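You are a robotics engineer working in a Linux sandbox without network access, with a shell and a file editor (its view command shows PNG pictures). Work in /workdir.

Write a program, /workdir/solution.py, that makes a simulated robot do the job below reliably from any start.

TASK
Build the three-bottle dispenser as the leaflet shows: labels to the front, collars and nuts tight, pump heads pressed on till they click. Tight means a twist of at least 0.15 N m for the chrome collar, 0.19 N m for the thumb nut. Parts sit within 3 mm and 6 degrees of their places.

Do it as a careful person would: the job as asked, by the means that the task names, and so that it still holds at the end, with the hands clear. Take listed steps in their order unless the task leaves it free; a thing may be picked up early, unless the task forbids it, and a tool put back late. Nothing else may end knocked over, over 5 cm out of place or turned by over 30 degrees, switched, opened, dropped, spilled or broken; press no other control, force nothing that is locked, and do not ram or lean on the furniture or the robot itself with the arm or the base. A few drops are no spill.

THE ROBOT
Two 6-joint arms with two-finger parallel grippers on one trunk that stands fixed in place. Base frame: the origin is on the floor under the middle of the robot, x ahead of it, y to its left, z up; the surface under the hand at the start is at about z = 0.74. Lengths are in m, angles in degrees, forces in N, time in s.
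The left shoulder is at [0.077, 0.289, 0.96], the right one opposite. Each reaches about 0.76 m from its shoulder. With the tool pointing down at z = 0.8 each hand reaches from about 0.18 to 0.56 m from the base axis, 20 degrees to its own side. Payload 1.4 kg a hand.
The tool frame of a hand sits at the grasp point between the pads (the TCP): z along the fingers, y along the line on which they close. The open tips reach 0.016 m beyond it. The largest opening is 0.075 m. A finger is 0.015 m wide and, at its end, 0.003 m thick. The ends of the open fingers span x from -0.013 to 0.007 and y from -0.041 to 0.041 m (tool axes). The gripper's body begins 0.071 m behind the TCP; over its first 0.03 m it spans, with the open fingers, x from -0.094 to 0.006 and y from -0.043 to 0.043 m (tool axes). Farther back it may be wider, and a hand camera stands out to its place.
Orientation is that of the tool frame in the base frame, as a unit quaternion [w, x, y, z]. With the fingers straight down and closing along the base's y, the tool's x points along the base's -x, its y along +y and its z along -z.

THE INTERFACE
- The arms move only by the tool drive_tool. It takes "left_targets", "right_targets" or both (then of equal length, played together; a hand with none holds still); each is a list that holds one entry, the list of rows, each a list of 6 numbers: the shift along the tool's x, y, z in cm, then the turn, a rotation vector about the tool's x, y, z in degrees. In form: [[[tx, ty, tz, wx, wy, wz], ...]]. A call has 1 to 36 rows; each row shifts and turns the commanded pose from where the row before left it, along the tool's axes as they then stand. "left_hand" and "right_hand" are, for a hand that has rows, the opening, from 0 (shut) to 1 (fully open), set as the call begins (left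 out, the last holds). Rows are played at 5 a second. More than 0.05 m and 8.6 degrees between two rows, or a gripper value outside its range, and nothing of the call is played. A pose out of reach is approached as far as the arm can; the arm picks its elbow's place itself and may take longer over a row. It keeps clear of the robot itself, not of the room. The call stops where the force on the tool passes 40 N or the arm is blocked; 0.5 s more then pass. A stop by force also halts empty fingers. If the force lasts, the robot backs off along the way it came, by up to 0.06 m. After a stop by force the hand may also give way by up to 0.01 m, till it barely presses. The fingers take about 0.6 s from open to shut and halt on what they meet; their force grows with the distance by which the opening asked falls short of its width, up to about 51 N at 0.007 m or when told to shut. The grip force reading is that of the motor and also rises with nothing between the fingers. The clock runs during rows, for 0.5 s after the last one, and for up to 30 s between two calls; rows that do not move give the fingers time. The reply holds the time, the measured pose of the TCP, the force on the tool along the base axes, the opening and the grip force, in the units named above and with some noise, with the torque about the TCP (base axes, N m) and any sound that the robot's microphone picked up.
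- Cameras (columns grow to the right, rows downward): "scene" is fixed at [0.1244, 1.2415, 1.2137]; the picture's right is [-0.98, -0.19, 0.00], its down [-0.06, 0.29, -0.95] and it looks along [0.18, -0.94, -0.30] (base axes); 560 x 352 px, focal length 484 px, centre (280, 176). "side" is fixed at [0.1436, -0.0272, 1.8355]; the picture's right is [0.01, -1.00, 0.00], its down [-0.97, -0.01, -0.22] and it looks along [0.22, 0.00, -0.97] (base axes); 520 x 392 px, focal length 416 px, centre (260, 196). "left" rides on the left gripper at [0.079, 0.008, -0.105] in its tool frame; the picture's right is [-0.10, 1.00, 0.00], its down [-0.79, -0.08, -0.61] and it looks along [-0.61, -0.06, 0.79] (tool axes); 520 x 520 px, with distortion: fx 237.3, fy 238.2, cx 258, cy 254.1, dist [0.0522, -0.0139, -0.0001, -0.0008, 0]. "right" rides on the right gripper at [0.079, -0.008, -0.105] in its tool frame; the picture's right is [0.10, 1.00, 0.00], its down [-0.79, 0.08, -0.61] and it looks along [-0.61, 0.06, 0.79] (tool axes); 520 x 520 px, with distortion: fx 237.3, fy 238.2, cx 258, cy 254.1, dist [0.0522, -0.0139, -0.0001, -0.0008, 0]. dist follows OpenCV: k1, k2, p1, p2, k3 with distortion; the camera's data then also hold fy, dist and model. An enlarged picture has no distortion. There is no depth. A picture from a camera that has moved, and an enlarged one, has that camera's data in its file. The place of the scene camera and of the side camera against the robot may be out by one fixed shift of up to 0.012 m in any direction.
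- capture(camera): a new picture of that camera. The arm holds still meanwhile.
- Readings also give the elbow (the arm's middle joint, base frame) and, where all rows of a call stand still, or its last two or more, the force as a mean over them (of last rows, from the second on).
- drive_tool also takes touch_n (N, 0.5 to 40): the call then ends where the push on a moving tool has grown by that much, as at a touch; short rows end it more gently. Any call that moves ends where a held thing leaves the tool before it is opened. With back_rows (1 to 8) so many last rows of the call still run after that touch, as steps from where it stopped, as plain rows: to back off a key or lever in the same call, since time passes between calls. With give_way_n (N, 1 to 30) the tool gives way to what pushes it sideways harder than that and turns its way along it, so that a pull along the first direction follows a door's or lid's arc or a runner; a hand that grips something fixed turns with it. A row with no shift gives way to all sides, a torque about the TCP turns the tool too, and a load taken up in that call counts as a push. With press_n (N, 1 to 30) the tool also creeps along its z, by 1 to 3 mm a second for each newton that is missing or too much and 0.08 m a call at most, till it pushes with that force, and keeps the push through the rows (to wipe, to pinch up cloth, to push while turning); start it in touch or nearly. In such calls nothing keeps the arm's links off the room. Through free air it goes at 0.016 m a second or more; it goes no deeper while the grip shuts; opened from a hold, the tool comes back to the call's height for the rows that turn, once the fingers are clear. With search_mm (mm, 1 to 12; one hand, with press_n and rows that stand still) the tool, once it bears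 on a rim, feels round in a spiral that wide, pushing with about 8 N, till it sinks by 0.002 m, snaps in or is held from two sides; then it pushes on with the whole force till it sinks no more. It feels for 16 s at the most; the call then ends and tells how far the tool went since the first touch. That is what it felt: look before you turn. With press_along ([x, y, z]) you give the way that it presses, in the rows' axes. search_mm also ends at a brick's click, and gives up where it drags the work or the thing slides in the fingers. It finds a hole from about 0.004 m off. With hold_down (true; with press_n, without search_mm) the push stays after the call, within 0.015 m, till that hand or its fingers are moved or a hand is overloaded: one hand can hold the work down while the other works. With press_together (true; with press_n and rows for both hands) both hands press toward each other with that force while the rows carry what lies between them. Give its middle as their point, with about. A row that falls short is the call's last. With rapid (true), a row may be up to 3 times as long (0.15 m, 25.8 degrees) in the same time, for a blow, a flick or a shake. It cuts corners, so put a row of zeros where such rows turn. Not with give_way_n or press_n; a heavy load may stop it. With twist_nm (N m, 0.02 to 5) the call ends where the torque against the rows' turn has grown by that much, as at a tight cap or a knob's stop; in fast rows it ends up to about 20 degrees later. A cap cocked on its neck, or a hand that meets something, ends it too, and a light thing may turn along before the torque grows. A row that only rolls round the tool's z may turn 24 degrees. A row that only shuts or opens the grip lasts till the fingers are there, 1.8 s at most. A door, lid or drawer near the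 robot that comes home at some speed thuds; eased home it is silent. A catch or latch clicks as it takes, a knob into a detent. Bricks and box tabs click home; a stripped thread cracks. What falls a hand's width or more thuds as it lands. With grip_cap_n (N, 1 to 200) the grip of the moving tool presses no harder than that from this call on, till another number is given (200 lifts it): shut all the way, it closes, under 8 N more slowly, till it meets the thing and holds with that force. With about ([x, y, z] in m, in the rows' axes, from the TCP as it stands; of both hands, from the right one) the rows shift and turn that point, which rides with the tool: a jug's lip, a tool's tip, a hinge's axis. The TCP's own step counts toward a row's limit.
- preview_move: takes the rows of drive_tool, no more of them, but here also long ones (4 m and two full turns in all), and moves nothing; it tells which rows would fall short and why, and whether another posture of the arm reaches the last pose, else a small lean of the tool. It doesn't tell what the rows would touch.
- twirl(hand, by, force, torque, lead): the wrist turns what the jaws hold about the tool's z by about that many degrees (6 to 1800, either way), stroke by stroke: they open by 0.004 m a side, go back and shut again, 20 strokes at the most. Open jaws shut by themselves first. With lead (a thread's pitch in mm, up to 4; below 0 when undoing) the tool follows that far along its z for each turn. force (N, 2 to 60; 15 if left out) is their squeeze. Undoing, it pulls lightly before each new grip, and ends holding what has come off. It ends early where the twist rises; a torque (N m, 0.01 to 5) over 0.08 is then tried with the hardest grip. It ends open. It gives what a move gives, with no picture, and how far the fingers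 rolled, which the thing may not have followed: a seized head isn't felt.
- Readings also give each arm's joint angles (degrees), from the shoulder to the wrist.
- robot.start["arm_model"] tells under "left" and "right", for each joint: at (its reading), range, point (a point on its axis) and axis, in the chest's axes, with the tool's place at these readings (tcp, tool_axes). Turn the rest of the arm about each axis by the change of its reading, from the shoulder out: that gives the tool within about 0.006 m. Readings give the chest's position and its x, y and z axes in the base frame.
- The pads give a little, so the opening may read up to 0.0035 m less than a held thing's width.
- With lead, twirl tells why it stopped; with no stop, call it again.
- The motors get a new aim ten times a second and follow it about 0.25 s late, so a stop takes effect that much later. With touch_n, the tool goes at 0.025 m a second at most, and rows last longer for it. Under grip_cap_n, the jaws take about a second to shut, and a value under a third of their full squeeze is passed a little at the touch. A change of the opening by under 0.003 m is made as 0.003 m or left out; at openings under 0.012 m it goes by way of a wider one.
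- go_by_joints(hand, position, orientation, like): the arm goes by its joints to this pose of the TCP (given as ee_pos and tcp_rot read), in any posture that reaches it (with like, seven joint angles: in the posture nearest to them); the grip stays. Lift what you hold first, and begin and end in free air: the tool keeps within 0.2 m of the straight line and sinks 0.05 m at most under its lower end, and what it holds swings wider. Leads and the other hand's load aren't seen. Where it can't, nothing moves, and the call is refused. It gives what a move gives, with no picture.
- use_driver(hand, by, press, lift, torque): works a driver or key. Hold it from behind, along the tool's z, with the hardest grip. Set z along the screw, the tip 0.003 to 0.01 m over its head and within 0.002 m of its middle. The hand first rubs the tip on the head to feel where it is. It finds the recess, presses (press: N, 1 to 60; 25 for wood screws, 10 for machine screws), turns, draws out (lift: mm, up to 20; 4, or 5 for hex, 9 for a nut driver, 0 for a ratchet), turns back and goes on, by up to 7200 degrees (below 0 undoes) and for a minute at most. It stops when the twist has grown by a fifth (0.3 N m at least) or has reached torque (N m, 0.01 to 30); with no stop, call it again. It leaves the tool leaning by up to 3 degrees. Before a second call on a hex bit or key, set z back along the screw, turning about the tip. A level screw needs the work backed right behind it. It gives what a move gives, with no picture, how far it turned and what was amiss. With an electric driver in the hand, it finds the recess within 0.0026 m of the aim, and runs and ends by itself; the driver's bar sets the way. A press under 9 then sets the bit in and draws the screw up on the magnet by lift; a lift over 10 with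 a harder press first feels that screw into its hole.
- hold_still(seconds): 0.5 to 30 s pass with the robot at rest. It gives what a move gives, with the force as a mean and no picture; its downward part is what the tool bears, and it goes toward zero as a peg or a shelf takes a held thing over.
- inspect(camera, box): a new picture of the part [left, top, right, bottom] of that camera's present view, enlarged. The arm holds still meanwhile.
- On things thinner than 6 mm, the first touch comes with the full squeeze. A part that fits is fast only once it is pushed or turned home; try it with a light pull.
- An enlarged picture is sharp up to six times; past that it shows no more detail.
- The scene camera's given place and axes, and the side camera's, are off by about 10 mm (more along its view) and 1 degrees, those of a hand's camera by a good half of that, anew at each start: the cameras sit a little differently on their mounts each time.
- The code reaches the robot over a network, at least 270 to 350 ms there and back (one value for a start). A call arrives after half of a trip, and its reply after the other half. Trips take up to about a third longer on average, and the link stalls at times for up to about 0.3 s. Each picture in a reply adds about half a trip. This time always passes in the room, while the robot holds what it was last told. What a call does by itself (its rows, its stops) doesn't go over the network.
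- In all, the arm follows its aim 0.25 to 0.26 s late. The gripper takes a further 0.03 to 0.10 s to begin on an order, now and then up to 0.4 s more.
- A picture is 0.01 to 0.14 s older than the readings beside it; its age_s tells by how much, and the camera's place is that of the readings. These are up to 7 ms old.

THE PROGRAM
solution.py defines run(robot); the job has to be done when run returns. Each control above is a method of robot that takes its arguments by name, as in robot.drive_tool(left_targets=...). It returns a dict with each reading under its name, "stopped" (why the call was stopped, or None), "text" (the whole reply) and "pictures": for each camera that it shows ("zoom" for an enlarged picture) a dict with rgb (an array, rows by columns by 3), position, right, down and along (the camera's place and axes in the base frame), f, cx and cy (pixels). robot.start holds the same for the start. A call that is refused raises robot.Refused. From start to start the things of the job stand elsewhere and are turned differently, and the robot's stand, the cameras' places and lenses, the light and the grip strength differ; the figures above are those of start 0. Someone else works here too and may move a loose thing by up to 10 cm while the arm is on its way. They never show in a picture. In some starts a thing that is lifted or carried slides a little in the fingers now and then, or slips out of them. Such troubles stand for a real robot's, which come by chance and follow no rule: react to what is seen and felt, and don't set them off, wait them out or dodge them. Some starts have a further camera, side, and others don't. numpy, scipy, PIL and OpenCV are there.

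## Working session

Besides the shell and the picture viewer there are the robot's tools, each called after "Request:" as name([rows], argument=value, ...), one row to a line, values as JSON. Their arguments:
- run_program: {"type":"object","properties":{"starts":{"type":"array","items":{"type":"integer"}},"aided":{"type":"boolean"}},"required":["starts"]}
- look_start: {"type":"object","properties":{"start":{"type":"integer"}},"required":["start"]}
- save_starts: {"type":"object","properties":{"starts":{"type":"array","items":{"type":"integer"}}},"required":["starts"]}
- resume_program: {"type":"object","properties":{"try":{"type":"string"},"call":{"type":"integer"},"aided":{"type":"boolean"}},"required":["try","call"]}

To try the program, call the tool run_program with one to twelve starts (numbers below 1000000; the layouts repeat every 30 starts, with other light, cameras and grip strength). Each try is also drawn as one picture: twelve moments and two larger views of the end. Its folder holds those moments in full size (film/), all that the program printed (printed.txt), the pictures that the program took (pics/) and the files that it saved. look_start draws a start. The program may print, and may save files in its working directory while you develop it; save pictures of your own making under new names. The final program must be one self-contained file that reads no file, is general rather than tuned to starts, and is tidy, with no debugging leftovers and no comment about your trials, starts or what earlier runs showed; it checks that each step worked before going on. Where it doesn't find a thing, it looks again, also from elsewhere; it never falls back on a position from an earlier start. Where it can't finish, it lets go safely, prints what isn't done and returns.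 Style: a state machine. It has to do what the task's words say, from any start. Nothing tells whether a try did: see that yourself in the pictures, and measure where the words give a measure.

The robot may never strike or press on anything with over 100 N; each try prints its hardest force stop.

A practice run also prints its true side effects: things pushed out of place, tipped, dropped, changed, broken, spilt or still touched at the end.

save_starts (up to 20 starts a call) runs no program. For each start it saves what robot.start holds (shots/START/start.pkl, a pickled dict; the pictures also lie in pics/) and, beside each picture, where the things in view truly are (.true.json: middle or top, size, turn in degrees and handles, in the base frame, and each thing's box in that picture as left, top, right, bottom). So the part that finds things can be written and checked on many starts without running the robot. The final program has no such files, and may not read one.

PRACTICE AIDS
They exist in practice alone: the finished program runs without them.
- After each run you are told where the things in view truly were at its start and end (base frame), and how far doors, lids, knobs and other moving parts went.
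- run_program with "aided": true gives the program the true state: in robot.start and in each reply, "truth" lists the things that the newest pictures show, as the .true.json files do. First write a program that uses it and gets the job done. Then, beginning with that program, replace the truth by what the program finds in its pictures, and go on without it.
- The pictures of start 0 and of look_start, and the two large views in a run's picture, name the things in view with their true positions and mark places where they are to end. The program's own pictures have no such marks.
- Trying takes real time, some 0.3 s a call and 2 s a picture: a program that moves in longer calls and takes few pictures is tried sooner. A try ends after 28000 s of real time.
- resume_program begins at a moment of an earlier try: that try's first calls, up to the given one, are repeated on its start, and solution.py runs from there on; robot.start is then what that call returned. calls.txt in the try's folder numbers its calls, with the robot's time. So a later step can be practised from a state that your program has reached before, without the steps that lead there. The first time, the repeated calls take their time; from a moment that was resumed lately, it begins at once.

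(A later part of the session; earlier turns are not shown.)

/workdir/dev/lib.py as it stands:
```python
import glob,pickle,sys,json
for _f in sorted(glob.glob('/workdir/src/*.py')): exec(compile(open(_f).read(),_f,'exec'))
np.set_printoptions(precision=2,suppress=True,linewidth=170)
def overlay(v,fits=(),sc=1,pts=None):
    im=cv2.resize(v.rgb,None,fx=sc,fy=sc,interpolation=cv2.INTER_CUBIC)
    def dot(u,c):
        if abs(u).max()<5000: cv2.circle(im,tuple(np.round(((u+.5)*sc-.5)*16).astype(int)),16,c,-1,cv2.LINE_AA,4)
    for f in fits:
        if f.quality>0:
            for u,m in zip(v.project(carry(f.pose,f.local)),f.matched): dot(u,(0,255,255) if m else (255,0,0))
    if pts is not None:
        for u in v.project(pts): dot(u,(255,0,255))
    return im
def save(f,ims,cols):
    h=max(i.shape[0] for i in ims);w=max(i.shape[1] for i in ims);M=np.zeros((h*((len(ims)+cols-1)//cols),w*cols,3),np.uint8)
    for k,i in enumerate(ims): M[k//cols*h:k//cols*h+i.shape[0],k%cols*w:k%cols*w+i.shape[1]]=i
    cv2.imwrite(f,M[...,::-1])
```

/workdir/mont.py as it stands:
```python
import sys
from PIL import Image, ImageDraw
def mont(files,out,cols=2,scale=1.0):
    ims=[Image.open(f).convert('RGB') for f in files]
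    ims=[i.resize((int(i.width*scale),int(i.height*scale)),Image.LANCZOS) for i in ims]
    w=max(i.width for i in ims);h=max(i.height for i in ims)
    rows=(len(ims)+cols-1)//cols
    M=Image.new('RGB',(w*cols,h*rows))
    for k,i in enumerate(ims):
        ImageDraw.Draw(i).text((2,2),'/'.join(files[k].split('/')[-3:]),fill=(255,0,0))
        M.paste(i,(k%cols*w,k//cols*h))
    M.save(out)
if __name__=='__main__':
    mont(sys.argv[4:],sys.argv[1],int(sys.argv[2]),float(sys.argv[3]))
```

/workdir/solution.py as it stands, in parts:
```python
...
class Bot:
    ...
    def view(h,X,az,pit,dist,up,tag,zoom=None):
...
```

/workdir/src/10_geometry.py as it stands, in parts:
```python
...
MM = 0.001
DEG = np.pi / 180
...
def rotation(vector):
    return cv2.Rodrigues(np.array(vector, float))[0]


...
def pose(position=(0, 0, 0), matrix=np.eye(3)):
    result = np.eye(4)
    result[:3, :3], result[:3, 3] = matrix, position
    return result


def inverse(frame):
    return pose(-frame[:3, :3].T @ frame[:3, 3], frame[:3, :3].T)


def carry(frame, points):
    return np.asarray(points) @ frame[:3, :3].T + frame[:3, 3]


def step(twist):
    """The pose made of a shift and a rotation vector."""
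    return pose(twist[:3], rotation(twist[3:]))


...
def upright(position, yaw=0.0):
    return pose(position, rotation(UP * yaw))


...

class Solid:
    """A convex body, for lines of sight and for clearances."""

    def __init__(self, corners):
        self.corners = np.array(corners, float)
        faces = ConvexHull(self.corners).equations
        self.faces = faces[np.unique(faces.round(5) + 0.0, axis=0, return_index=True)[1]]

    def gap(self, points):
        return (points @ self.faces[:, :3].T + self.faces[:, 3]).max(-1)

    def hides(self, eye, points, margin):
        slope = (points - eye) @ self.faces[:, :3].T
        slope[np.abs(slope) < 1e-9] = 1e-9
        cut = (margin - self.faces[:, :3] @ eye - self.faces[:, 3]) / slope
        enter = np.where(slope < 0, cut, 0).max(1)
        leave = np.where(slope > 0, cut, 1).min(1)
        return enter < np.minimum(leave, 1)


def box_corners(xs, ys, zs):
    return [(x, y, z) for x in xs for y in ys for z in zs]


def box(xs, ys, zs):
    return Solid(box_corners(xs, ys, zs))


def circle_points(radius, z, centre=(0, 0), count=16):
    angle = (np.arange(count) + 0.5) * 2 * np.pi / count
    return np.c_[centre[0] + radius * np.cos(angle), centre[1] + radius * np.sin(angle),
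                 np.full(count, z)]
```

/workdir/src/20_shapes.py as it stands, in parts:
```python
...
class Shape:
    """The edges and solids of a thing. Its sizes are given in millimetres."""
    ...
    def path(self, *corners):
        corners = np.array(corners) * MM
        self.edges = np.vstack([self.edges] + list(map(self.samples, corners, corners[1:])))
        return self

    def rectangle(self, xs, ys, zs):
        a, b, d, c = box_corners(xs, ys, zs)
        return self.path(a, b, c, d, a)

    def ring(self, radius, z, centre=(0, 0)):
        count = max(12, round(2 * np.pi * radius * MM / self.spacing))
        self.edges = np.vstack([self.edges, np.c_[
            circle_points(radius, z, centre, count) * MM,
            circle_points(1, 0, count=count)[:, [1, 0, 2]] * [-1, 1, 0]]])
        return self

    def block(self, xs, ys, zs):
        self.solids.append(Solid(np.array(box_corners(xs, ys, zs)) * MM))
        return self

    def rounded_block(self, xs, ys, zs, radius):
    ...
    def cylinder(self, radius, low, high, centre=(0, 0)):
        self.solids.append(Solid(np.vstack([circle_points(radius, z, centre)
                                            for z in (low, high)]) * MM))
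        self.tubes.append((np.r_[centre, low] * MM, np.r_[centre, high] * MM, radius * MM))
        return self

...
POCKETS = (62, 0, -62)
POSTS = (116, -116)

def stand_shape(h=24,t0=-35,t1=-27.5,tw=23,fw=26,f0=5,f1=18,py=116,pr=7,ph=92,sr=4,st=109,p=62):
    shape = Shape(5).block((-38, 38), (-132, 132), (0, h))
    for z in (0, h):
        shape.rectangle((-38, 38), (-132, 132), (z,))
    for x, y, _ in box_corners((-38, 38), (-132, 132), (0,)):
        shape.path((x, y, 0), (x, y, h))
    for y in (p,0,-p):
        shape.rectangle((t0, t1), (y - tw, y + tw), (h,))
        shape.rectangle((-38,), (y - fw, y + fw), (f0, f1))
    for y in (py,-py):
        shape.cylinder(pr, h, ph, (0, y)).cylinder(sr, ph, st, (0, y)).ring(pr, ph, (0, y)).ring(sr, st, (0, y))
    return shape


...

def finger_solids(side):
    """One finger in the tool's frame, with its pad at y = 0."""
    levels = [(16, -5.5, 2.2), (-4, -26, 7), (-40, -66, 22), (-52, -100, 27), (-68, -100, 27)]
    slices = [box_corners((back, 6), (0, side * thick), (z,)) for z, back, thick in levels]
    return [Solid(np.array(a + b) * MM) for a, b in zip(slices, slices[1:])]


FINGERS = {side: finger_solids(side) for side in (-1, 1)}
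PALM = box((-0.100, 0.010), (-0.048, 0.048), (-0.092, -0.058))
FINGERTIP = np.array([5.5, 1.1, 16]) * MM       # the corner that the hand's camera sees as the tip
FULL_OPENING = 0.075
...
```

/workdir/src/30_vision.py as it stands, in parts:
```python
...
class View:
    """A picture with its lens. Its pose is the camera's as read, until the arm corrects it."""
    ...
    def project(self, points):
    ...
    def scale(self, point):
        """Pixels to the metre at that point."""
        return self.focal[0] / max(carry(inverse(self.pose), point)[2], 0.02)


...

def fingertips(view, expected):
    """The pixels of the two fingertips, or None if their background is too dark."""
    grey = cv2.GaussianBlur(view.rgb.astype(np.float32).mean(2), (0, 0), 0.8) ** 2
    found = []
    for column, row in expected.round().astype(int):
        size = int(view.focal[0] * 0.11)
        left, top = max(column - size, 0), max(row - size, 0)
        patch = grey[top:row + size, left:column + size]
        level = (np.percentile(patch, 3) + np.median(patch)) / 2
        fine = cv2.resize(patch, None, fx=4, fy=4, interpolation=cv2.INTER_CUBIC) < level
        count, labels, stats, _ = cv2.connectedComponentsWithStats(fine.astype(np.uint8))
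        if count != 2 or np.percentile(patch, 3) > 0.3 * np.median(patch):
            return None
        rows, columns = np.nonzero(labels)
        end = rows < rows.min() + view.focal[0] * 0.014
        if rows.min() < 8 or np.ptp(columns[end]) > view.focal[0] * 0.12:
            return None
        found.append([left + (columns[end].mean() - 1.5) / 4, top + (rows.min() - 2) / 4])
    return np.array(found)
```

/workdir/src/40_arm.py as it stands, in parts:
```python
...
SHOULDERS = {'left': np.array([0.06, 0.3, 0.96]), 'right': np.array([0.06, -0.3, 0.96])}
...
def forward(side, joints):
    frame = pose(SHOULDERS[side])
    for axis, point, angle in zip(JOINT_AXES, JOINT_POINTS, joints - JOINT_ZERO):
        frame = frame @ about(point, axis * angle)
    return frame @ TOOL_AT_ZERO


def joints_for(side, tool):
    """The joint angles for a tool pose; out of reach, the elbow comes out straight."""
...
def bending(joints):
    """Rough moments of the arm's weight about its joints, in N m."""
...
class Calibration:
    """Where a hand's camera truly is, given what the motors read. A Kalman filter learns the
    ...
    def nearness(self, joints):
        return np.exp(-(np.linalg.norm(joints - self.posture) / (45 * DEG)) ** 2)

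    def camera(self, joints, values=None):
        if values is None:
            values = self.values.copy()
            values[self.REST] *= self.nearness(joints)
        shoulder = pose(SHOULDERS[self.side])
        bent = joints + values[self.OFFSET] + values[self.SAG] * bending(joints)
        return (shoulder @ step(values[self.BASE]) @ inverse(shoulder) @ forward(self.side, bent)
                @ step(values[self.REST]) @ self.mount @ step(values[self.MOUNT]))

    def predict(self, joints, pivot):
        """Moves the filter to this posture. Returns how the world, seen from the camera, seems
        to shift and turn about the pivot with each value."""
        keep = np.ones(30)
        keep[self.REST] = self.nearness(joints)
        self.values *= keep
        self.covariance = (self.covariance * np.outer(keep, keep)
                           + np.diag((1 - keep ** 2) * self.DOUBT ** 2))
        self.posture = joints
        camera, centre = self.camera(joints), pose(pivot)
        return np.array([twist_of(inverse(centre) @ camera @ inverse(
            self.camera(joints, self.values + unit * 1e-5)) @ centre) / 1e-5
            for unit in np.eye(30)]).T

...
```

View /tmp/m.png

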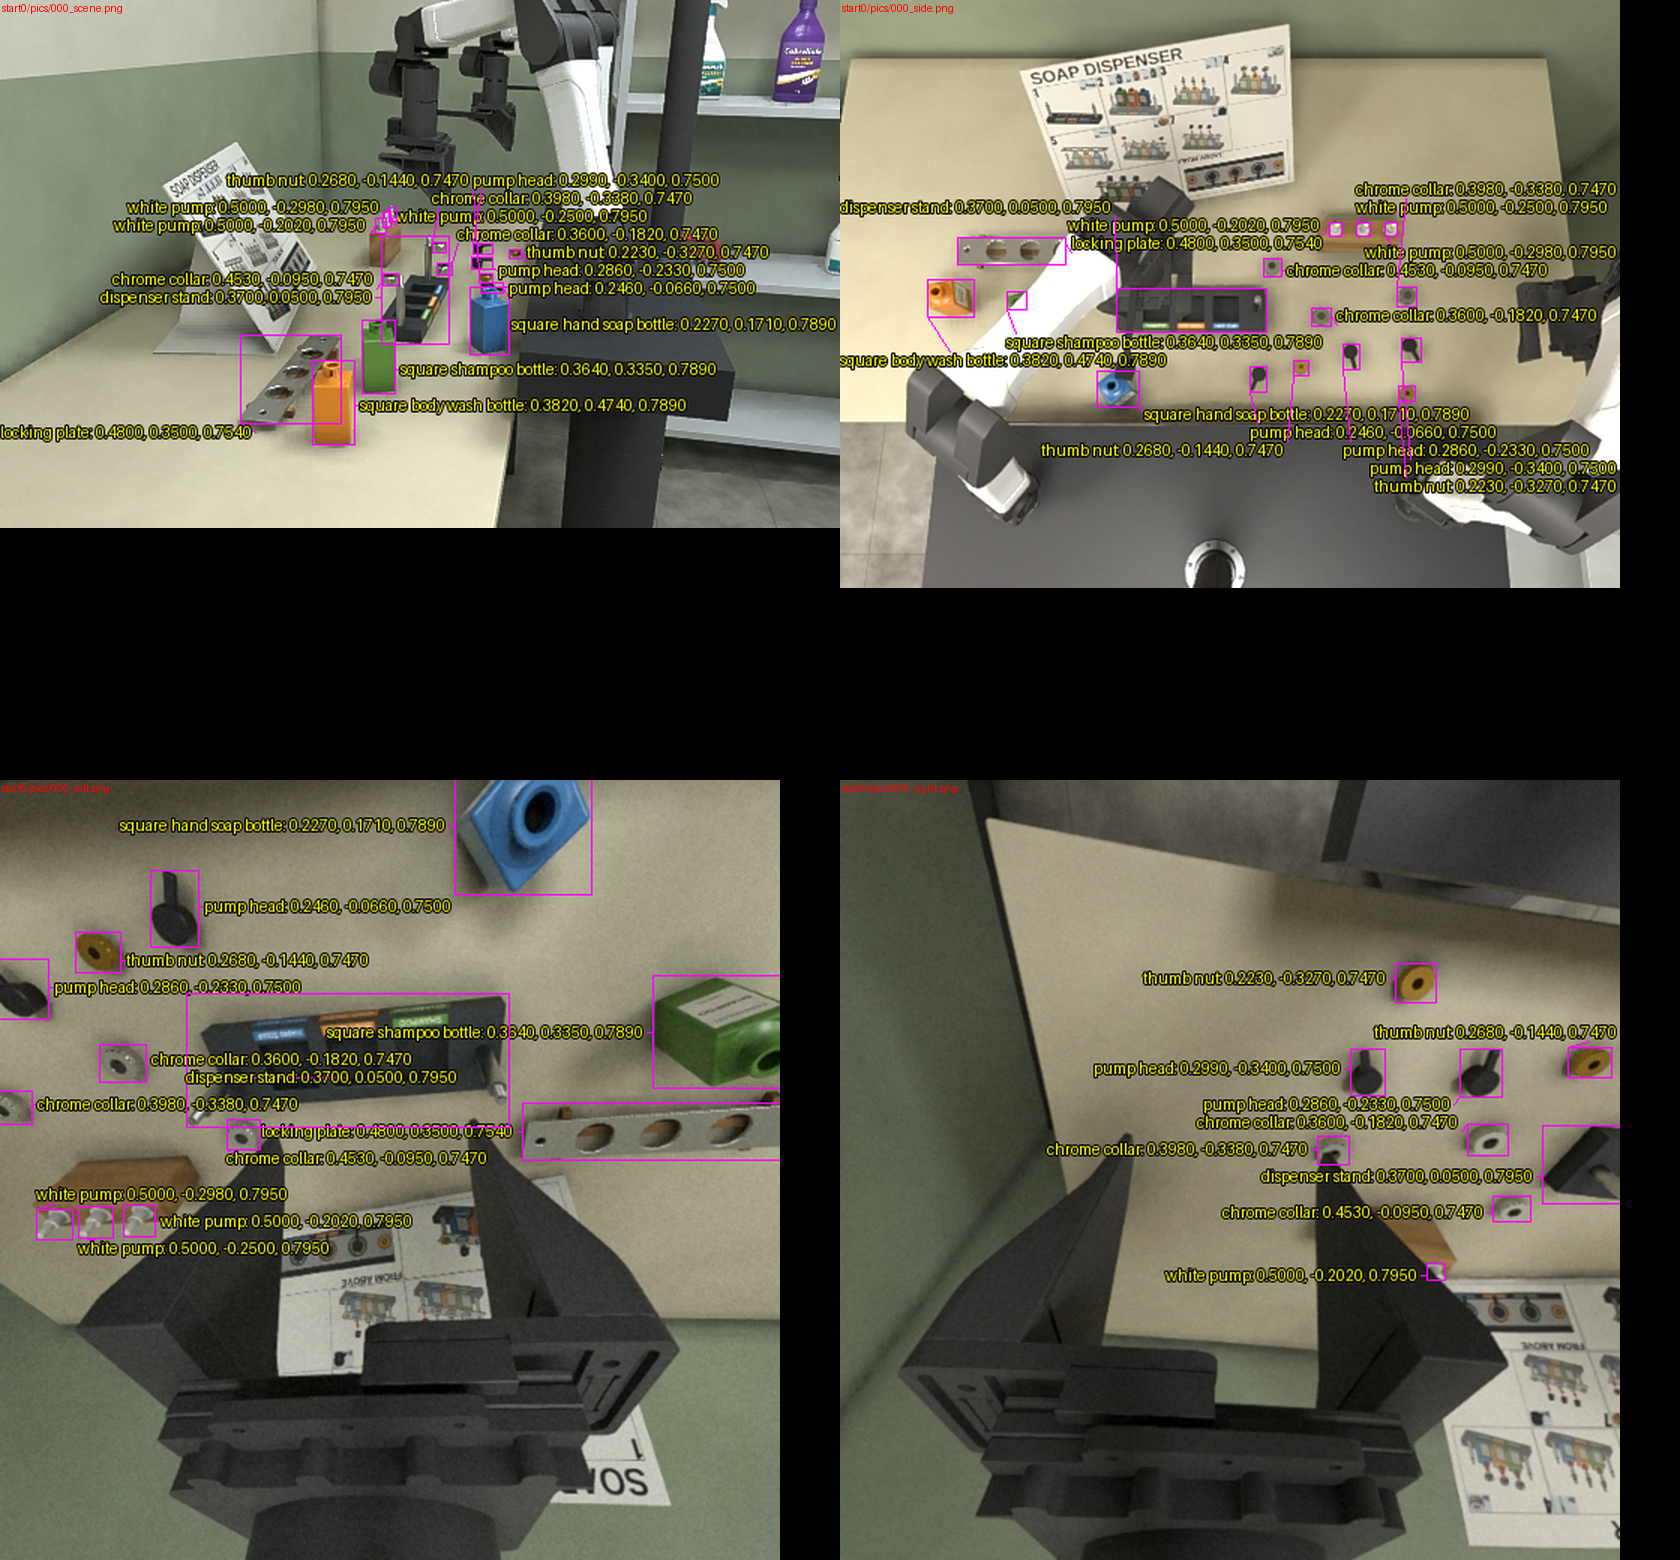

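```bash
cd /workdir && python3 - <<'E'
import re
s=open('src/20_shapes.py').read()
a=s.index('def stand_shape'); b=s.index('def finger_solids')
s=s[:a]+'''def stand_shape():
    shape = Shape(5).block((-38, 38), (-132, 132), (0, 24))
    for z in (0, 24):
        shape.rectangle((-38, 38), (-132, 132), (z,))
    for x, y, _ in box_corners((-38, 38), (-132, 132), (0,)):
        shape.path((x, y, 0), (x, y, 24))
    for y in POCKETS:
        shape.rectangle((-34.8, -27.8), (y - 23, y + 23), (24,))
        shape.rectangle((-38,), (y - 26, y + 26), (4.7, 18.1))
    for centre in [(0, y) for y in POSTS]:
        shape.cylinder(6.9, 24, 92, centre).ring(6.9, 92, centre)
        shape.cylinder(3.9, 92, 108.5, centre).ring(3.9, 108.5, centre)
    return shape


def bottle_shape():
    shape = Shape(2.5).rounded_block((-22, 22), (-22, 22), (0, 81), 3.6)
    shape.rectangle((-22,), (-18, 18), (26, 72.5))
    return shape.cylinder(11.9, 86, 96).ring(11.9, 96).ring(7.2, 97.5)


def pump_shape():
    shape = Shape(1.5).cylinder(11, 68, 69.5).ring(11, 69.5).cylinder(7, 69.5, 82).ring(7, 82)
    return shape.cylinder(4, 83, 97).ring(4, 97)


def collar_shape():
    return Shape(2).cylinder(15.8, 0, 13.5).ring(15.8, 0).ring(14.9, 15).ring(7.6, 15)


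def nut_shape():
    shape = Shape(2).cylinder(7.9, 0, 4.3).ring(7.9, 0).cylinder(12.9, 4.3, 13).ring(12.9, 4.3)
    return shape.ring(12.2, 14).ring(4.35, 14)


def head_shape():
    shape = Shape(1.5).cylinder(10.9, 0, 10.8).ring(10.9, 0)
    shape.cylinder(12.95, 10.8, 19.4).ring(12.95, 10.8).ring(12.95, 19.4)
    return shape.rounded_block((-31.8, -10), (-3.85, 3.85), (13, 19.35), 1.7)


def plate_shape():
    shape = Shape(4).block((-25, 25), (-132, 132), (0, 2)).rectangle((-25, 25), (-132, 132), (2,))
    for y in POCKETS:
        shape.ring(18.8, 2, (0, y))
    for y in POSTS:
        shape.ring(5.1, 2, (0, y))
    return shape


'''+s[b:]
open('src/20_shapes.py','w').write(s)
E
python3 mont.py /tmp/m.png 4 0.9 runs/004_start0/pics/*zoom.png runs/005_start0/pics/*zoom.png | tail -1; ls runs/004_start0/pics/*zoom.png runs/005_start0/pics/*zoom.png
```

```text
runs/004_start0/pics/004_zoom.png
runs/004_start0/pics/048_zoom.png
runs/004_start0/pics/052_zoom.png
runs/004_start0/pics/056_zoom.png
runs/004_start0/pics/060_zoom.png
runs/004_start0/pics/106_zoom.png
runs/004_start0/pics/110_zoom.png
runs/004_start0/pics/113_zoom.png
runs/004_start0/pics/116_zoom.png
runs/004_start0/pics/120_zoom.png
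runs/004_start0/pics/123_zoom.png
runs/004_start0/pics/126_zoom.png
runs/004_start0/pics/130_zoom.png
runs/004_start0/pics/133_zoom.png
runs/004_start0/pics/136_zoom.png
runs/004_start0/pics/140_zoom.png
runs/005_start0/pics/047_zoom.png
runs/005_start0/pics/050_zoom.png
runs/005_start0/pics/054_zoom.png
runs/005_start0/pics/057_zoom.png
runs/005_start0/pics/064_zoom.png
runs/005_start0/pics/067_zoom.png
runs/005_start0/pics/071_zoom.png
runs/005_start0/pics/074_zoom.png
runs/005_start0/pics/081_zoom.png
runs/005_start0/pics/085_zoom.png
runs/005_start0/pics/091_zoom.png
runs/005_start0/pics/095_zoom.png
runs/005_start0/pics/098_zoom.png
```

View /tmp/m.png

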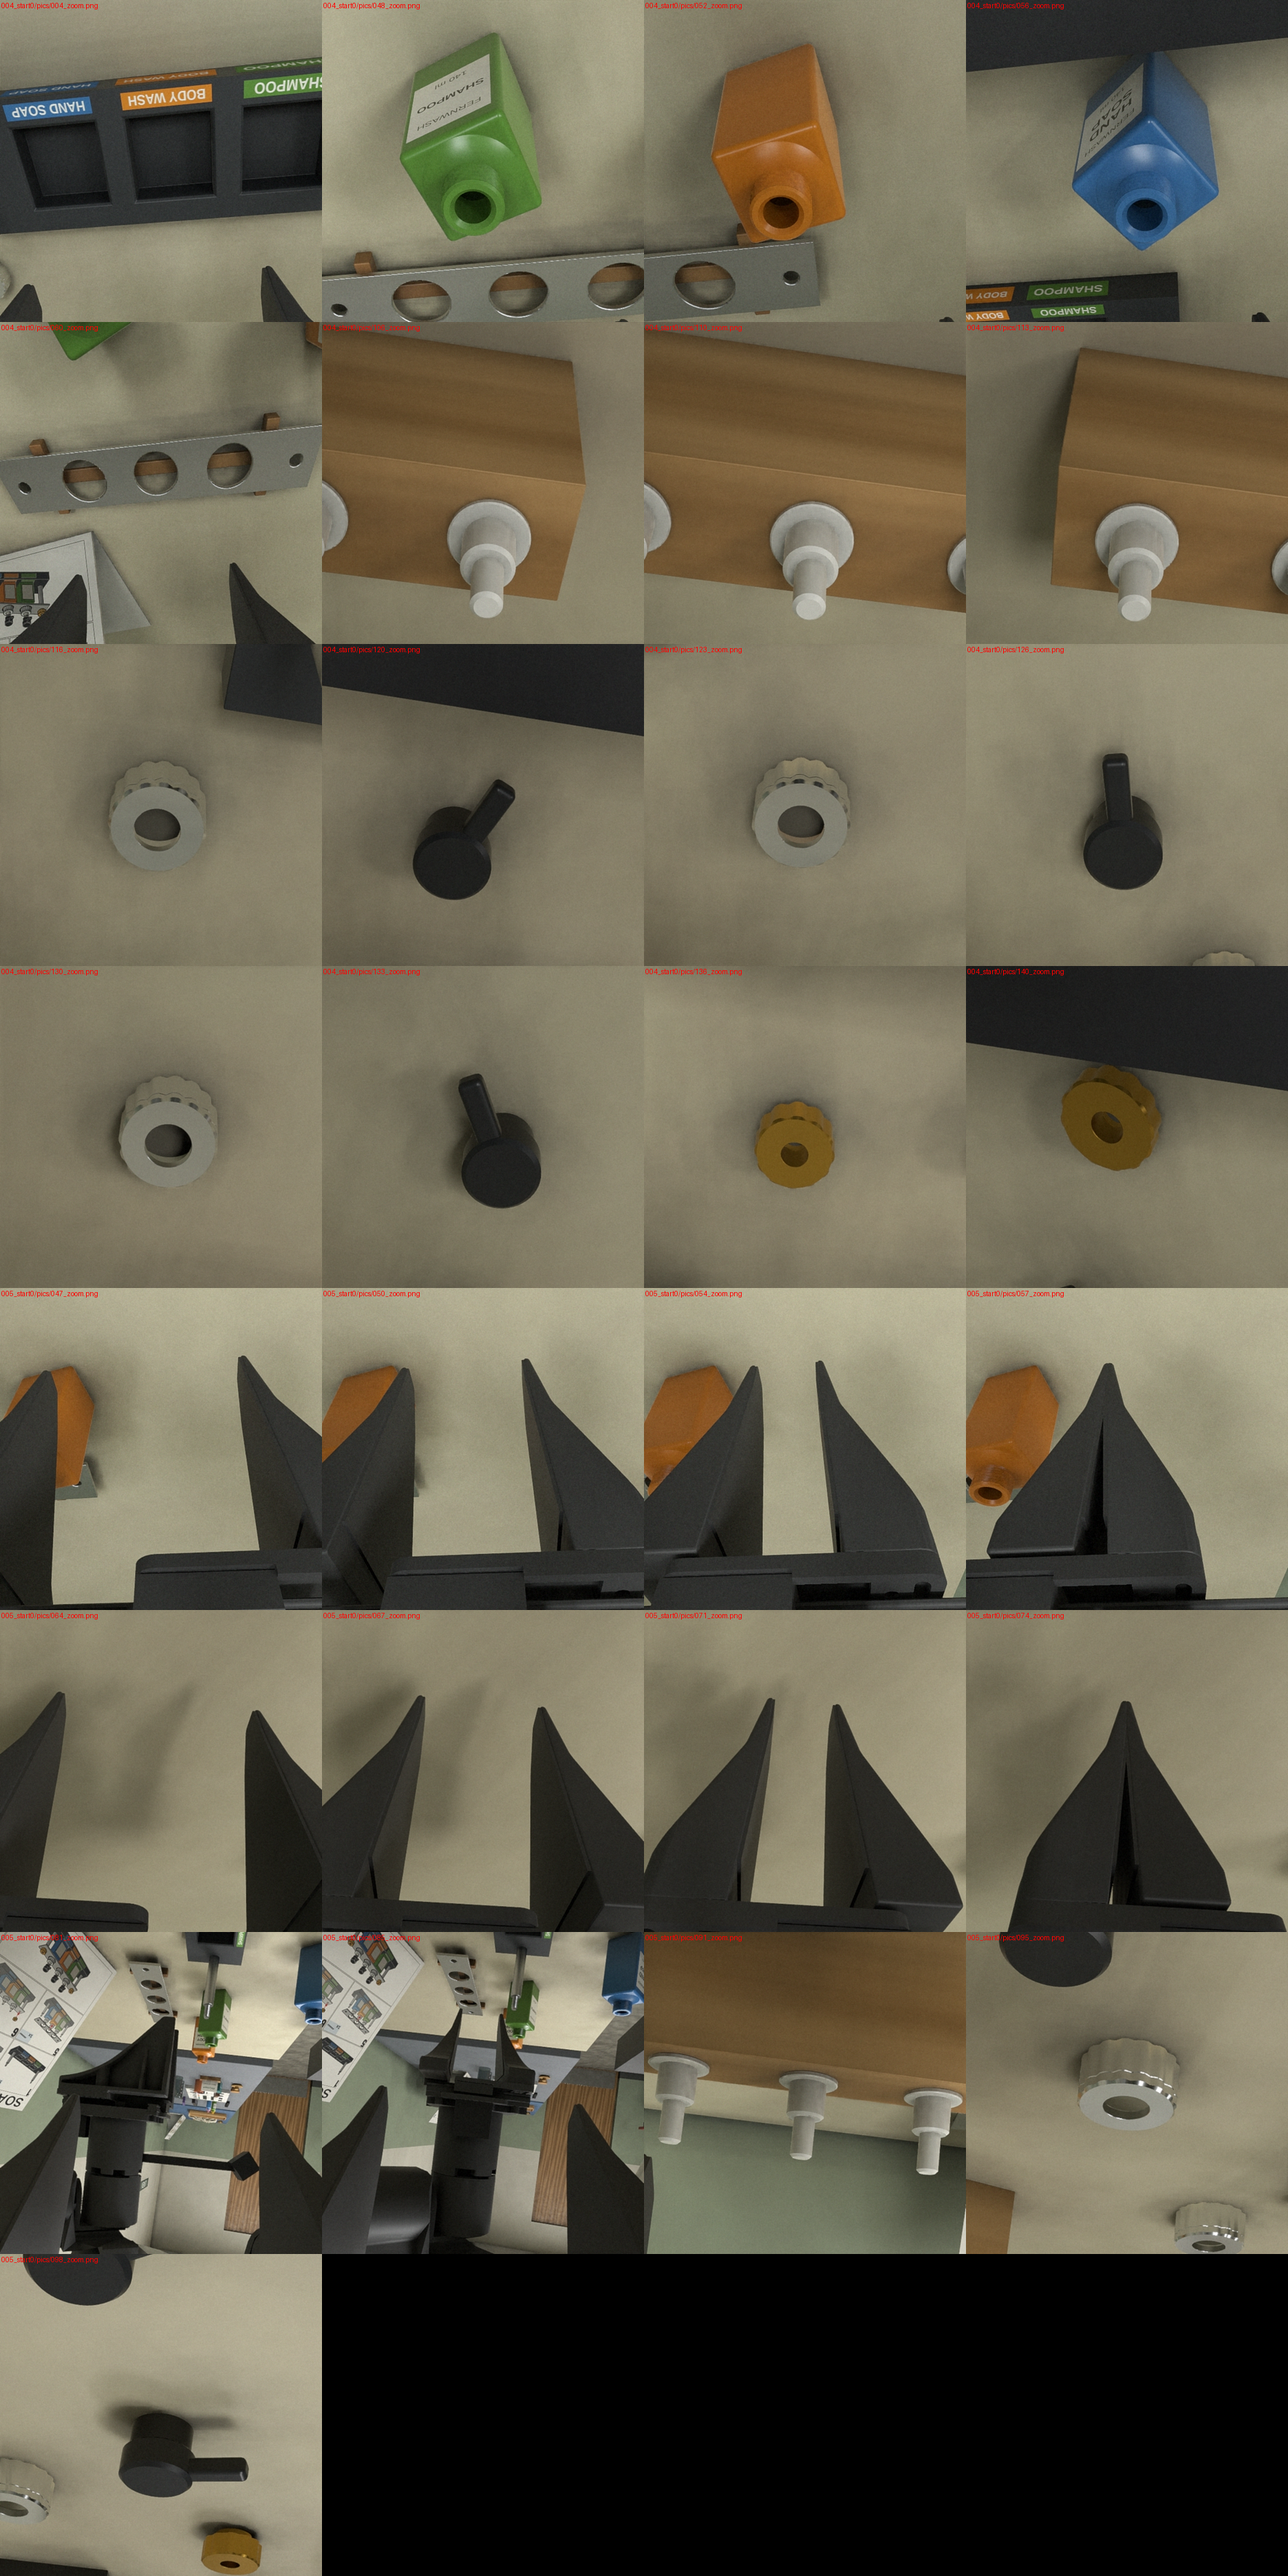

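```bash
cd /workdir && python3 - <<'E'
s=open('src/10_geometry.py').read()
s=s.replace('''        faces = ConvexHull(self.corners).equations
        self.faces = faces[np.unique(faces.round(5) + 0.0, axis=0, return_index=True)[1]]
''','''        hull = ConvexHull(self.corners)
        self.faces, self.triangles = thinned(hull.equations, 1e-5), self.corners[hull.simplices]

    def surface(self, spacing):
        points = list(self.corners)
        for a, b, c in self.triangles:
            count = int(np.linalg.norm([b - a, c - a, c - b], axis=1).max() / spacing) + 1
            points += [a + ((b - a) * i + (c - a) * j) / count
                       for i in range(count + 1) for j in range(count + 1 - i)]
        return thinned(np.array(points), spacing)
''')
s=s.replace('''class Solid:''','''def thinned(rows, spacing):
    """The first of the rows in each cell of a grid."""
    return rows[np.unique(np.round(rows / spacing) + 0.0, axis=0, return_index=True)[1]]


class Solid:''')
open('src/10_geometry.py','w').write(s)

s=open('src/20_shapes.py').read()
s=s.replace('''FINGERTIP =''','''WRIST = Solid(np.vstack([circle_points(0.033, z, (-0.044, 0), 8) for z in (-0.092, -0.2)]))
CAMERA = box((0.068, 0.104), (-0.026, 0.026), (-0.138, -0.100))
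FINGERTIP =''')
s+='''

FINGER_POINTS = {side: np.vstack([solid.surface(spacing * MM) for solid, spacing
                                  in zip(FINGERS[side], (4, 8, 14, 14))]) for side in (-1, 1)}
BODY_POINTS = np.vstack([solid.surface(16 * MM) for solid in (PALM, WRIST, CAMERA)])


def hand_points(opening):
    """Points all over the hand, in the tool's frame."""
    return np.vstack([BODY_POINTS] + [FINGER_POINTS[side] + (0, side * opening / 2, 0)
                                      for side in (-1, 1)])
'''
open('src/20_shapes.py','w').write(s)

s=open('src/40_arm.py').read()
a=s.index('    def camera(self, joints'); b=s.index('    def predict')
s=s[:a]+'''    def seat(self, values):
        shoulder = pose(SHOULDERS[self.side])
        return shoulder @ step(values[self.BASE]) @ inverse(shoulder)

    def tool(self, joints, values=None):
        values = self.values if values is None else values
        bent = joints + values[self.OFFSET] + values[self.SAG] * bending(joints)
        return (self.seat(values) @ forward(self.side, bent)
                @ step(values[self.REST] * self.nearness(joints)))

    def camera(self, joints, values=None):
        values = self.values if values is None else values
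        return self.tool(joints, values) @ self.mount @ step(values[self.MOUNT])

    def joints(self, tool):
        """What the motors read when the tool truly has this pose."""
        tool = inverse(self.seat(self.values)) @ tool
        joints = joints_for(self.side, tool) - self.values[self.OFFSET]
        rest = step(self.values[self.REST] * self.nearness(joints))
        joints = joints_for(self.side, tool @ inverse(rest)) - self.values[self.OFFSET]
        return joints - self.values[self.SAG] * bending(joints)

'''+s[b:]
s+='''
    def learn_fingertips(self, view, opening):
        """Sets the camera right against the fingers. Returns whether they were made out."""
        tips = np.array([(FINGERTIP + (0, opening / 2, 0)) * (1, side, 1) for side in (-1, 1)])

        def expected(values):
            view.pose = self.mount @ step(values[self.MOUNT])
            return view.project(tips).ravel()

        found = fingertips(view, expected(self.values).reshape(2, 2))
        if found is None:
            return False
        slopes = np.array([expected(self.values + unit * 1e-5) - expected(self.values)
                           for unit in np.eye(30)]).T / 1e-5
        miss = found.ravel() - expected(self.values)
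        weight = np.linalg.inv(slopes @ self.covariance @ slopes.T
                               + np.eye(4) * (0.2 * MM * view.scale(tips[0])) ** 2)
        if miss @ weight @ miss > 30:
            return False
        gain = self.covariance @ slopes.T @ weight
        self.values += gain @ miss
        self.covariance -= gain @ slopes @ self.covariance
        return True
'''
open('src/40_arm.py','w').write(s)
E
cat > dev/t4.py <<'E'
from lib import *
def rd(r,h):
    q=r[h+'_tcp_rot'];return pose(r[h+'_ee_pos'],Rotation.from_quat(q[1:]+q[:1]).as_matrix())
X=[]
for n in range(20):
    st=pickle.load(open(f'../shots/{n}/start.pkl','rb'))
    for h in SHOULDERS:
        v=View(st['pictures'][h]);M=inverse(rd(st,h))@v.pose;c=Calibration(h,M)
        ok=c.learn_fingertips(v,st[h+'_gripper_width'])
        if ok:
            T=M@step(c.values[c.MOUNT]); d=carry(M@inverse(T),(0.0055,0,.016))*1e3; X.append(d)
            print(n,h,M[:3,3]*1e3,d,c.values[c.MOUNT]/np.r_[[MM]*3,[DEG]*3])
print(len(X),np.mean(X,0),np.std(X,0))
st=pickle.load(open(f'../shots/0/start.pkl','rb'))
for l in pickle.load(open('../runs/005_start0/log.pkl','rb')):
    if l['tag'].startswith('fing'):
        h=l['cam'];M=inverse(rd(st,h))@View(st['pictures'][h]).pose;c=Calibration(h,M);ok=c.learn_fingertips(View(l['pic']),l['r'][h+'_gripper_width'])
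        print(h,l['tag'],l['r'][h+'_gripper_width'],ok,carry(M@inverse(M@step(c.values[c.MOUNT])),(0.0055,0,.016))*1e3)
print(len(hand_points(.03)))
F=pickle.load(open('../runs/005_start0/fric.pkl','rb'))
for h in SHOULDERS: print(np.array([f[2]-f[1] for f in F if f[0]==h]).T, np.array([f[5] for f in F if f[0]==h]).T,sep='\n')
E
cd dev && python3 t4.py
```

```text
2 left [  78.48    6.9  -104.39] [10.57 -0.82  9.3 ] [ 0.88 -0.42  8.3  -0.1   0.27 -0.73]
4 right [  79.69   -7.32 -106.54] [ 7.    3.53 12.57] [-2.63 -0.89  3.42  0.11 -0.35 -0.71]
9 right [  79.6    -7.25 -106.45] [11.52 -0.   11.93] [-0.34  1.55  6.8  -0.3  -0.02 -0.61]
10 left [  78.42    7.47 -104.29] [ 5.41  1.94 15.88] [-1.41  0.02  0.15  0.01 -0.24  0.25]
14 right [  79.82   -7.52 -106.52] [13.1   1.94  6.5 ] [-1.84 -0.32 11.97 -0.14 -0.37 -0.02]
15 left [  77.99    6.79 -104.4 ] [ 4.05 -4.42 12.27] [ 3.08 -2.88  1.86  0.37  0.51 -0.19]
19 right [  79.91   -7.6  -106.44] [ 7.93 -2.8   8.08] [ 1.97 -2.23  7.95  0.2   0.25 -0.08]
7 [ 8.51 -0.09 10.93] [3.08 2.62 2.94]
left fing 0.0751 False [ 5.5 -0.  16. ]
left fingz 0.0751 False [ 5.5 -0.  16. ]
left fing 0.0451 False [ 5.5 -0.  16. ]
left fingz 0.0451 False [ 5.5 -0.  16. ]
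left fing 0.0229 True [ 8.34 -5.44  8.27]
left fingz 0.0229 True [ 8.61 -5.45  7.97]
left fing 0.0 False [ 5.5 -0.  16. ]
left fingz 0.0 False [ 5.5 -0.  16. ]
right fing 0.0751 False [ 5.5  0.  16. ]
right fingz 0.0751 False [ 5.5  0.  16. ]
right fing 0.0451 False [ 5.5  0.  16. ]
right fingz 0.0451 False [ 5.5  0.  16. ]
right fing 0.0229 False [ 5.5  0.  16. ]
right fingz 0.0229 False [ 5.5  0.  16. ]
right fing 0.0 False [ 5.5  0.  16. ]
right fingz 0.0 False [ 5.5  0.  16. ]
944
[[-0.05  0.03 -0.08 -0.01  0.03 -0.12  0.08  0.09 -0.04  0.12  0.02  0.1   0.16  0.01]
 [-0.09 -0.27 -0.18  0.27  0.08  0.14 -0.39 -0.45  0.16  0.01 -0.26  0.21 -0.19  0.11]
 [-0.16  0.36  0.17  0.03  0.16  0.17  0.62  0.66  0.06  0.17  0.28 -0.2   0.09  0.02]
 [ 0.44 -0.55  0.52  0.37  0.29  0.33 -0.72 -0.78  0.52 -0.33 -0.43 -0.24  0.78  0.5 ]
 [ 0.54 -0.44  0.41 -0.34  0.47 -0.51  0.4  -0.18  0.35  0.39  0.48  0.52  0.71  0.57]
 [ 0.57 -0.59  0.42 -0.33  0.43 -0.54  0.41 -0.33 -0.53 -0.15  0.59  0.35  0.34  0.53]]
[[-0.2 -2.3 -1.4 -0.4  0.6  1.1 -1.9 -1.   1.8 -0.9 -1.2  3.  -0.6  2.1]
 [-0.2  0.1  1.6  0.4 -0.3 -0.7  2.2  0.6 -0.9  1.2  0.4 -1.2  1.5 -0.9]
 [ 0.6 -0.5  0.  -1.7  0.3 -0.3 -1.4 -0.3  0.3 -0.8 -0.1  0.4 -1.2  0.1]]
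[[ 0.06 -0.02  0.19 -0.12 -0.05 -0.17 -0.18 -0.12 -0.04 -0.06 -0.05  0.18 -0.22  0.01]
 [ 0.12  0.38 -0.31 -0.01 -0.36  0.43  0.14  0.13  0.47 -0.15  0.11  0.39  0.23 -0.28]
 [ 0.01 -0.44 -0.06 -0.37  0.26 -0.33 -0.4  -0.63 -0.41  0.19 -0.33 -0.22  0.02  0.12]
 [-0.63  0.82 -0.14  0.52 -0.6   0.53  0.08  0.52  0.71 -0.49 -0.07  0.35 -0.22 -0.24]
 [-0.36  0.58 -0.19  0.13 -0.02  0.19  0.3   0.32 -0.33 -0.42 -0.44  0.39  0.12  0.14]
 [-0.65  0.82 -0.29 -0.38 -0.71  0.55  0.45  0.46 -0.34 -0.54 -0.59  0.42  0.51 -0.15]]
[[ 1.3  0.7 -2.5  0.1 -2.5  2.6 -2.1 -0.6  2.3 -2.5 -2.2  1.5  1.3 -2. ]
 [ 0.  -0.6 -1.   0.2 -0.3  1.1 -0.5  0.2  0.4 -0.6 -1.2 -0.2  0.  -1.3]
 [-0.5 -0.7 -0.8  0.9 -0.9  1.  -1.6  0.   0.   0.2  0.   0.1 -0.4 -0.7]]
```

```bash
cd /workdir/dev && cat > t4.py <<'E'
from lib import *
def rd(r,h):
    q=r[h+'_tcp_rot'];return pose(r[h+'_ee_pos'],Rotation.from_quat(q[1:]+q[:1]).as_matrix())
st=pickle.load(open(f'../shots/0/start.pkl','rb'));ims=[]
for l in pickle.load(open('../runs/005_start0/log.pkl','rb')):
    if l['tag']=='fingz':
        h=l['cam'];M=inverse(rd(st,h))@View(st['pictures'][h]).pose;v=View(l['pic']);v.pose=M;o=l['r'][h+'_gripper_width']
        tips=np.array([(FINGERTIP + (0, o / 2, 0)) * (1, side, 1) for side in (-1, 1)])
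        U=v.project(tips);print(h,o,U.ravel(),v.focal,v.scale(tips[0]))
        for c,r in U.round().astype(int):
            ims.append(cv2.resize(v.rgb[r-45:r+45,c-45:c+45],None,fx=3,fy=3,interpolation=cv2.INTER_CUBIC))
save('/tmp/a.png',ims,8)
E
python3 t4.py
```

```text
left 0.0751 [100.22 125.24 412.09  98.59] [567.3 567.3] 3988.2725304339438
left 0.0451 [159.16 120.2  349.96 103.9 ] [567.3 567.3] 4013.2999719747654
left 0.0229 [203.26 116.43 304.5  107.78] [567.3 567.3] 4032.023444456955
left 0.0 [249.17 112.51 258.05 111.75] [567.3 567.3] 4051.5212350653164
right 0.0751 [ 98.55 100.32 404.57 125.54] [567.3 567.3] 4042.616269139625
right 0.0451 [159.52 105.34 346.74 120.78] [567.3 567.3] 4016.610585971215
right 0.0229 [204.14 109.02 303.48 117.21] [567.3 567.3] 3997.5807644914053
right 0.0 [249.72 112.78 258.42 113.5 ] [567.3 567.3] 3978.1389211820538
```

View /tmp/a.png

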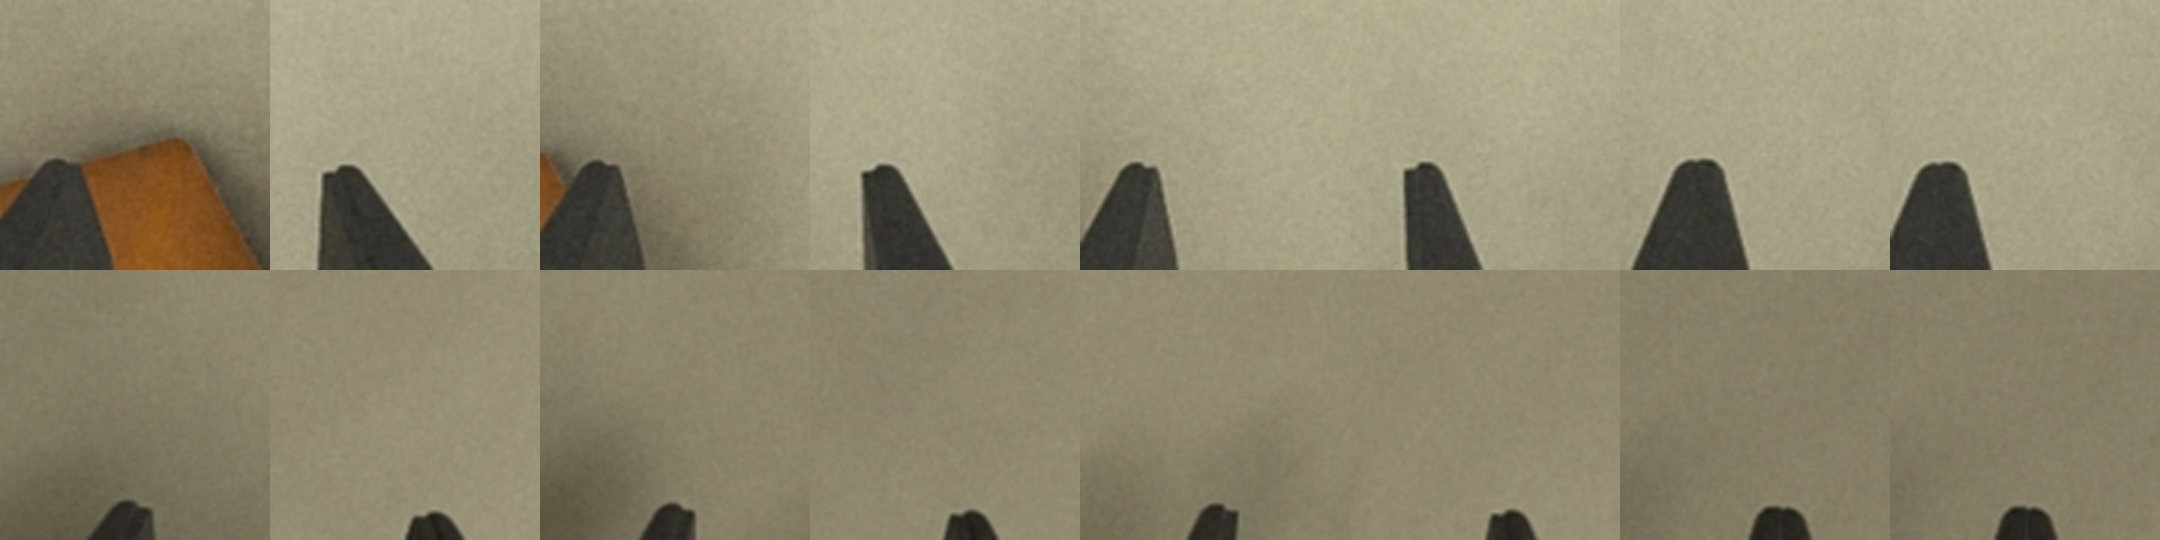

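```bash
cd /workdir && python3 - <<'E'
s=open('src/30_vision.py').read()
a=s.index('def fingertips')
s=s[:a]+'''def fingertip(view, expected, inward, scale):
    """The pixel of a fingertip's inner corner, or None if it does not stand out clearly."""
    reach, fine = int(16 * MM * scale), 8
    corner = np.maximum(expected.round().astype(int) - reach, 0)
    patch = view.light[corner[1]:corner[1] + 2 * reach, corner[0]:corner[0] + 2 * reach].max(2)
    patch = cv2.resize(patch, None, fx=fine, fy=fine, interpolation=cv2.INTER_CUBIC)
    dark, light = np.percentile(patch[-fine:], 5), np.median(patch)
    labels = cv2.connectedComponents((patch < (dark + light) / 2).astype(np.uint8))[1]
    if dark > 0.35 * light:
        return None
    rows, columns = np.nonzero(labels == labels[-1, patch[-1].argmin()])
    across = columns[rows == rows.min() + int(1.5 * MM * scale * fine)]
    if rows.min() == 0 or not len(across) or not 2.2 < np.ptp(across) / fine / scale / MM < 4.4:
        return None
    edge = inward * ((inward * across).max() + 0.5)
    return corner + (np.array([edge + 0.5, rows.min()]) / fine - 0.5)


'''
open('src/30_vision.py','w').write(s)
s=open('src/40_arm.py').read()
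s=s.replace('''        found = fingertips(view, expected(self.values).reshape(2, 2))
        if found is None:
            return False
''','''        found = [fingertip(view, pixel, inward, view.scale(tips[0]))
                 for pixel, inward in zip(expected(self.values).reshape(2, 2), (1, -1))]
        if any(pixel is None for pixel in found):
            return False
''').replace('found.ravel() -','np.ravel(found) -')
open('src/40_arm.py','w').write(s)
s=open('src/20_shapes.py').read()
s=s.replace('[5.5, 1.1, 16]','[5.5, 0, 16]')
open('src/20_shapes.py','w').write(s)
E
cat > dev/t4.py <<'E'
from lib import *
def rd(r,h):
    q=r[h+'_tcp_rot'];return pose(r[h+'_ee_pos'],Rotation.from_quat(q[1:]+q[:1]).as_matrix())
X=[]
for n in range(20):
    st=pickle.load(open(f'../shots/{n}/start.pkl','rb'))
    for h in SHOULDERS:
        v=View(st['pictures'][h]);M=inverse(rd(st,h))@v.pose;c=Calibration(h,M)
        ok=c.learn_fingertips(v,st[h+'_gripper_width'])
        if ok:
            T=M@step(c.values[c.MOUNT]); d=carry(M@inverse(T),(0.0055,0,.016))*1e3; X.append(d)
            print(n,h,d,end=' | ')
print(len(X),np.mean(X,0),np.std(X,0))
st=pickle.load(open(f'../shots/0/start.pkl','rb'))
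for l in pickle.load(open('../runs/005_start0/log.pkl','rb')):
    if l['tag'].startswith('fing'):
        h=l['cam'];M=inverse(rd(st,h))@View(st['pictures'][h]).pose;c=Calibration(h,M);ok=c.learn_fingertips(View(l['pic']),l['r'][h+'_gripper_width'])
        if ok:print(h,l['tag'],l['r'][h+'_gripper_width'],ok,carry(M@inverse(M@step(c.values[c.MOUNT])),(0.0055,0,.016))*1e3)
E
cd dev && python3 t4.py
```

```text
0 right [ 1.59  1.27 12.32] | 1 right [13.5   5.55  2.59] | 3 right [ 6.56  0.64 19.52] | 4 right [ 5.11  3.62 15.58] | 7 right [12.04  1.97 12.41] | 9 right [ 9.61  0.16 15.06] | 10 left [ 3.68  1.9  18.66] | 10 right [-0.46  0.67 21.32] | 14 right [11.11  2.14  9.66] | 15 left [ 2.14 -4.51 15.3 ] | 15 right [ 6.14  2.92 17.66] | 16 right [ 0.15 -9.52 19.81] | 17 right [9.26 4.13 9.27] | 19 right [ 5.86 -2.65 11.35] | 14 [ 6.16  0.59 14.32] [4.3  3.75 4.93]
left fing 0.0451 True [15.68 -7.58 -0.59]
left fing 0.0229 True [ 3.94 -5.88 15.21]
left fingz 0.0229 True [ 4.21 -5.91 15.04]
right fingz 0.0751 True [0.12 1.25 9.13]
right fingz 0.0451 True [0.13 1.22 9.08]
right fing 0.0229 True [-0.46  1.35  9.84]
right fingz 0.0229 True [0.43 1.25 8.64]
```

```bash
cd /workdir/dev && python3 t3.py >/dev/null && cat > t5.py <<'E'
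from lib import *
cal={}
for h,(M,x) in pickle.load(open('cal1.pkl','rb')).items(): c=cal[h]=Calibration(h,M);c.values=x
def mk(l):
    v=View(l['pic']);c=cal[l['cam']];q=joints_for(l['cam'],v.pose@inverse(c.mount));v.pose=c.camera(q);return v
L=pickle.load(open('../runs/004_start0/log.pkl','rb'))
def wire(v,im,sc,T,xs,ys,zs,col):
    C=np.array(box_corners(xs,ys,zs))
    for i in range(8):
        for b in(1,2,4):
            if not i&b:
                P=carry(T,np.linspace(C[i],C[i+b],30));ok=carry(inverse(v.pose),P)[:,2]>.03
                U=(v.project(P[ok])+.5)*sc
                if len(U)>1:cv2.polylines(im,[np.clip(U,-3000,3000).astype(np.int32)],False,col,1,cv2.LINE_AA)
def draw(v,s,sc=1.25):
    im=overlay(v,sc=sc)
    wire(v,im,sc,np.eye(4),(-.3,.17),(-.37,.37),(.82,.89),(255,0,0))
    wire(v,im,sc,pose((s[0]+.13,s[1]-.3,.74)),(-.018,.018),(-.072,.072),(0,.073),(0,255,0))
    T=upright((s[0]+.21,s[1],.74),np.arctan2(s[1],s[0]+.21))@pose((0,0,0),rotation([0,35*DEG,0]))
    wire(v,im,sc,T,(0,.001),(-.16,.16),(0,.23),(0,0,255))
    return im
if __name__=='__main__':
    ims=[]
    for n in (0,1,2,5):
        st=pickle.load(open(f'../shots/{n}/start.pkl','rb'));s=[t for f in glob.glob(f'../shots/{n}/pics/*.true.json') for t in json.load(open(f))['things'] if 'stand' in t['name']][0]['centre'];print(n,s)
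        for k in('scene','side'):
            if k in st['pictures'] and (n<2 or k=='side'):ims.append(draw(View(st['pictures'][k]),s))
    for i in(3,20,24):ims.append(draw(mk(L[i]),(.37,.05)))
    save('/tmp/a.png',ims,3)
E
python3 t5.py
```

```text
0 [0.37, 0.05, 0.795]
1 [0.52, 0.05, 0.795]Traceback (most recent call last):
  File "/workdir/dev/t5.py", line 25, in <module>
    st=pickle.load(open(f'../shots/{n}/start.pkl','rb'));s=[t for f in glob.glob(f'../shots/{n}/pics/*.true.json') for t in json.load(open(f))['things'] if 'stand' in t['name']][0]['centre'];print(n,s)
                                                           ~~~~~~~~~~~~~~~~~~~~~~~~~~~~~~~~~~~~~~~~~~~~~~~~~~~~~~~~~~~~~~~~~~~~~~~~~~~~~~~~~~~~~~~~~~~~~~~~~~~~~~~~~~~~~~~~~~~~~~^^^
IndexError: list index out of range
```

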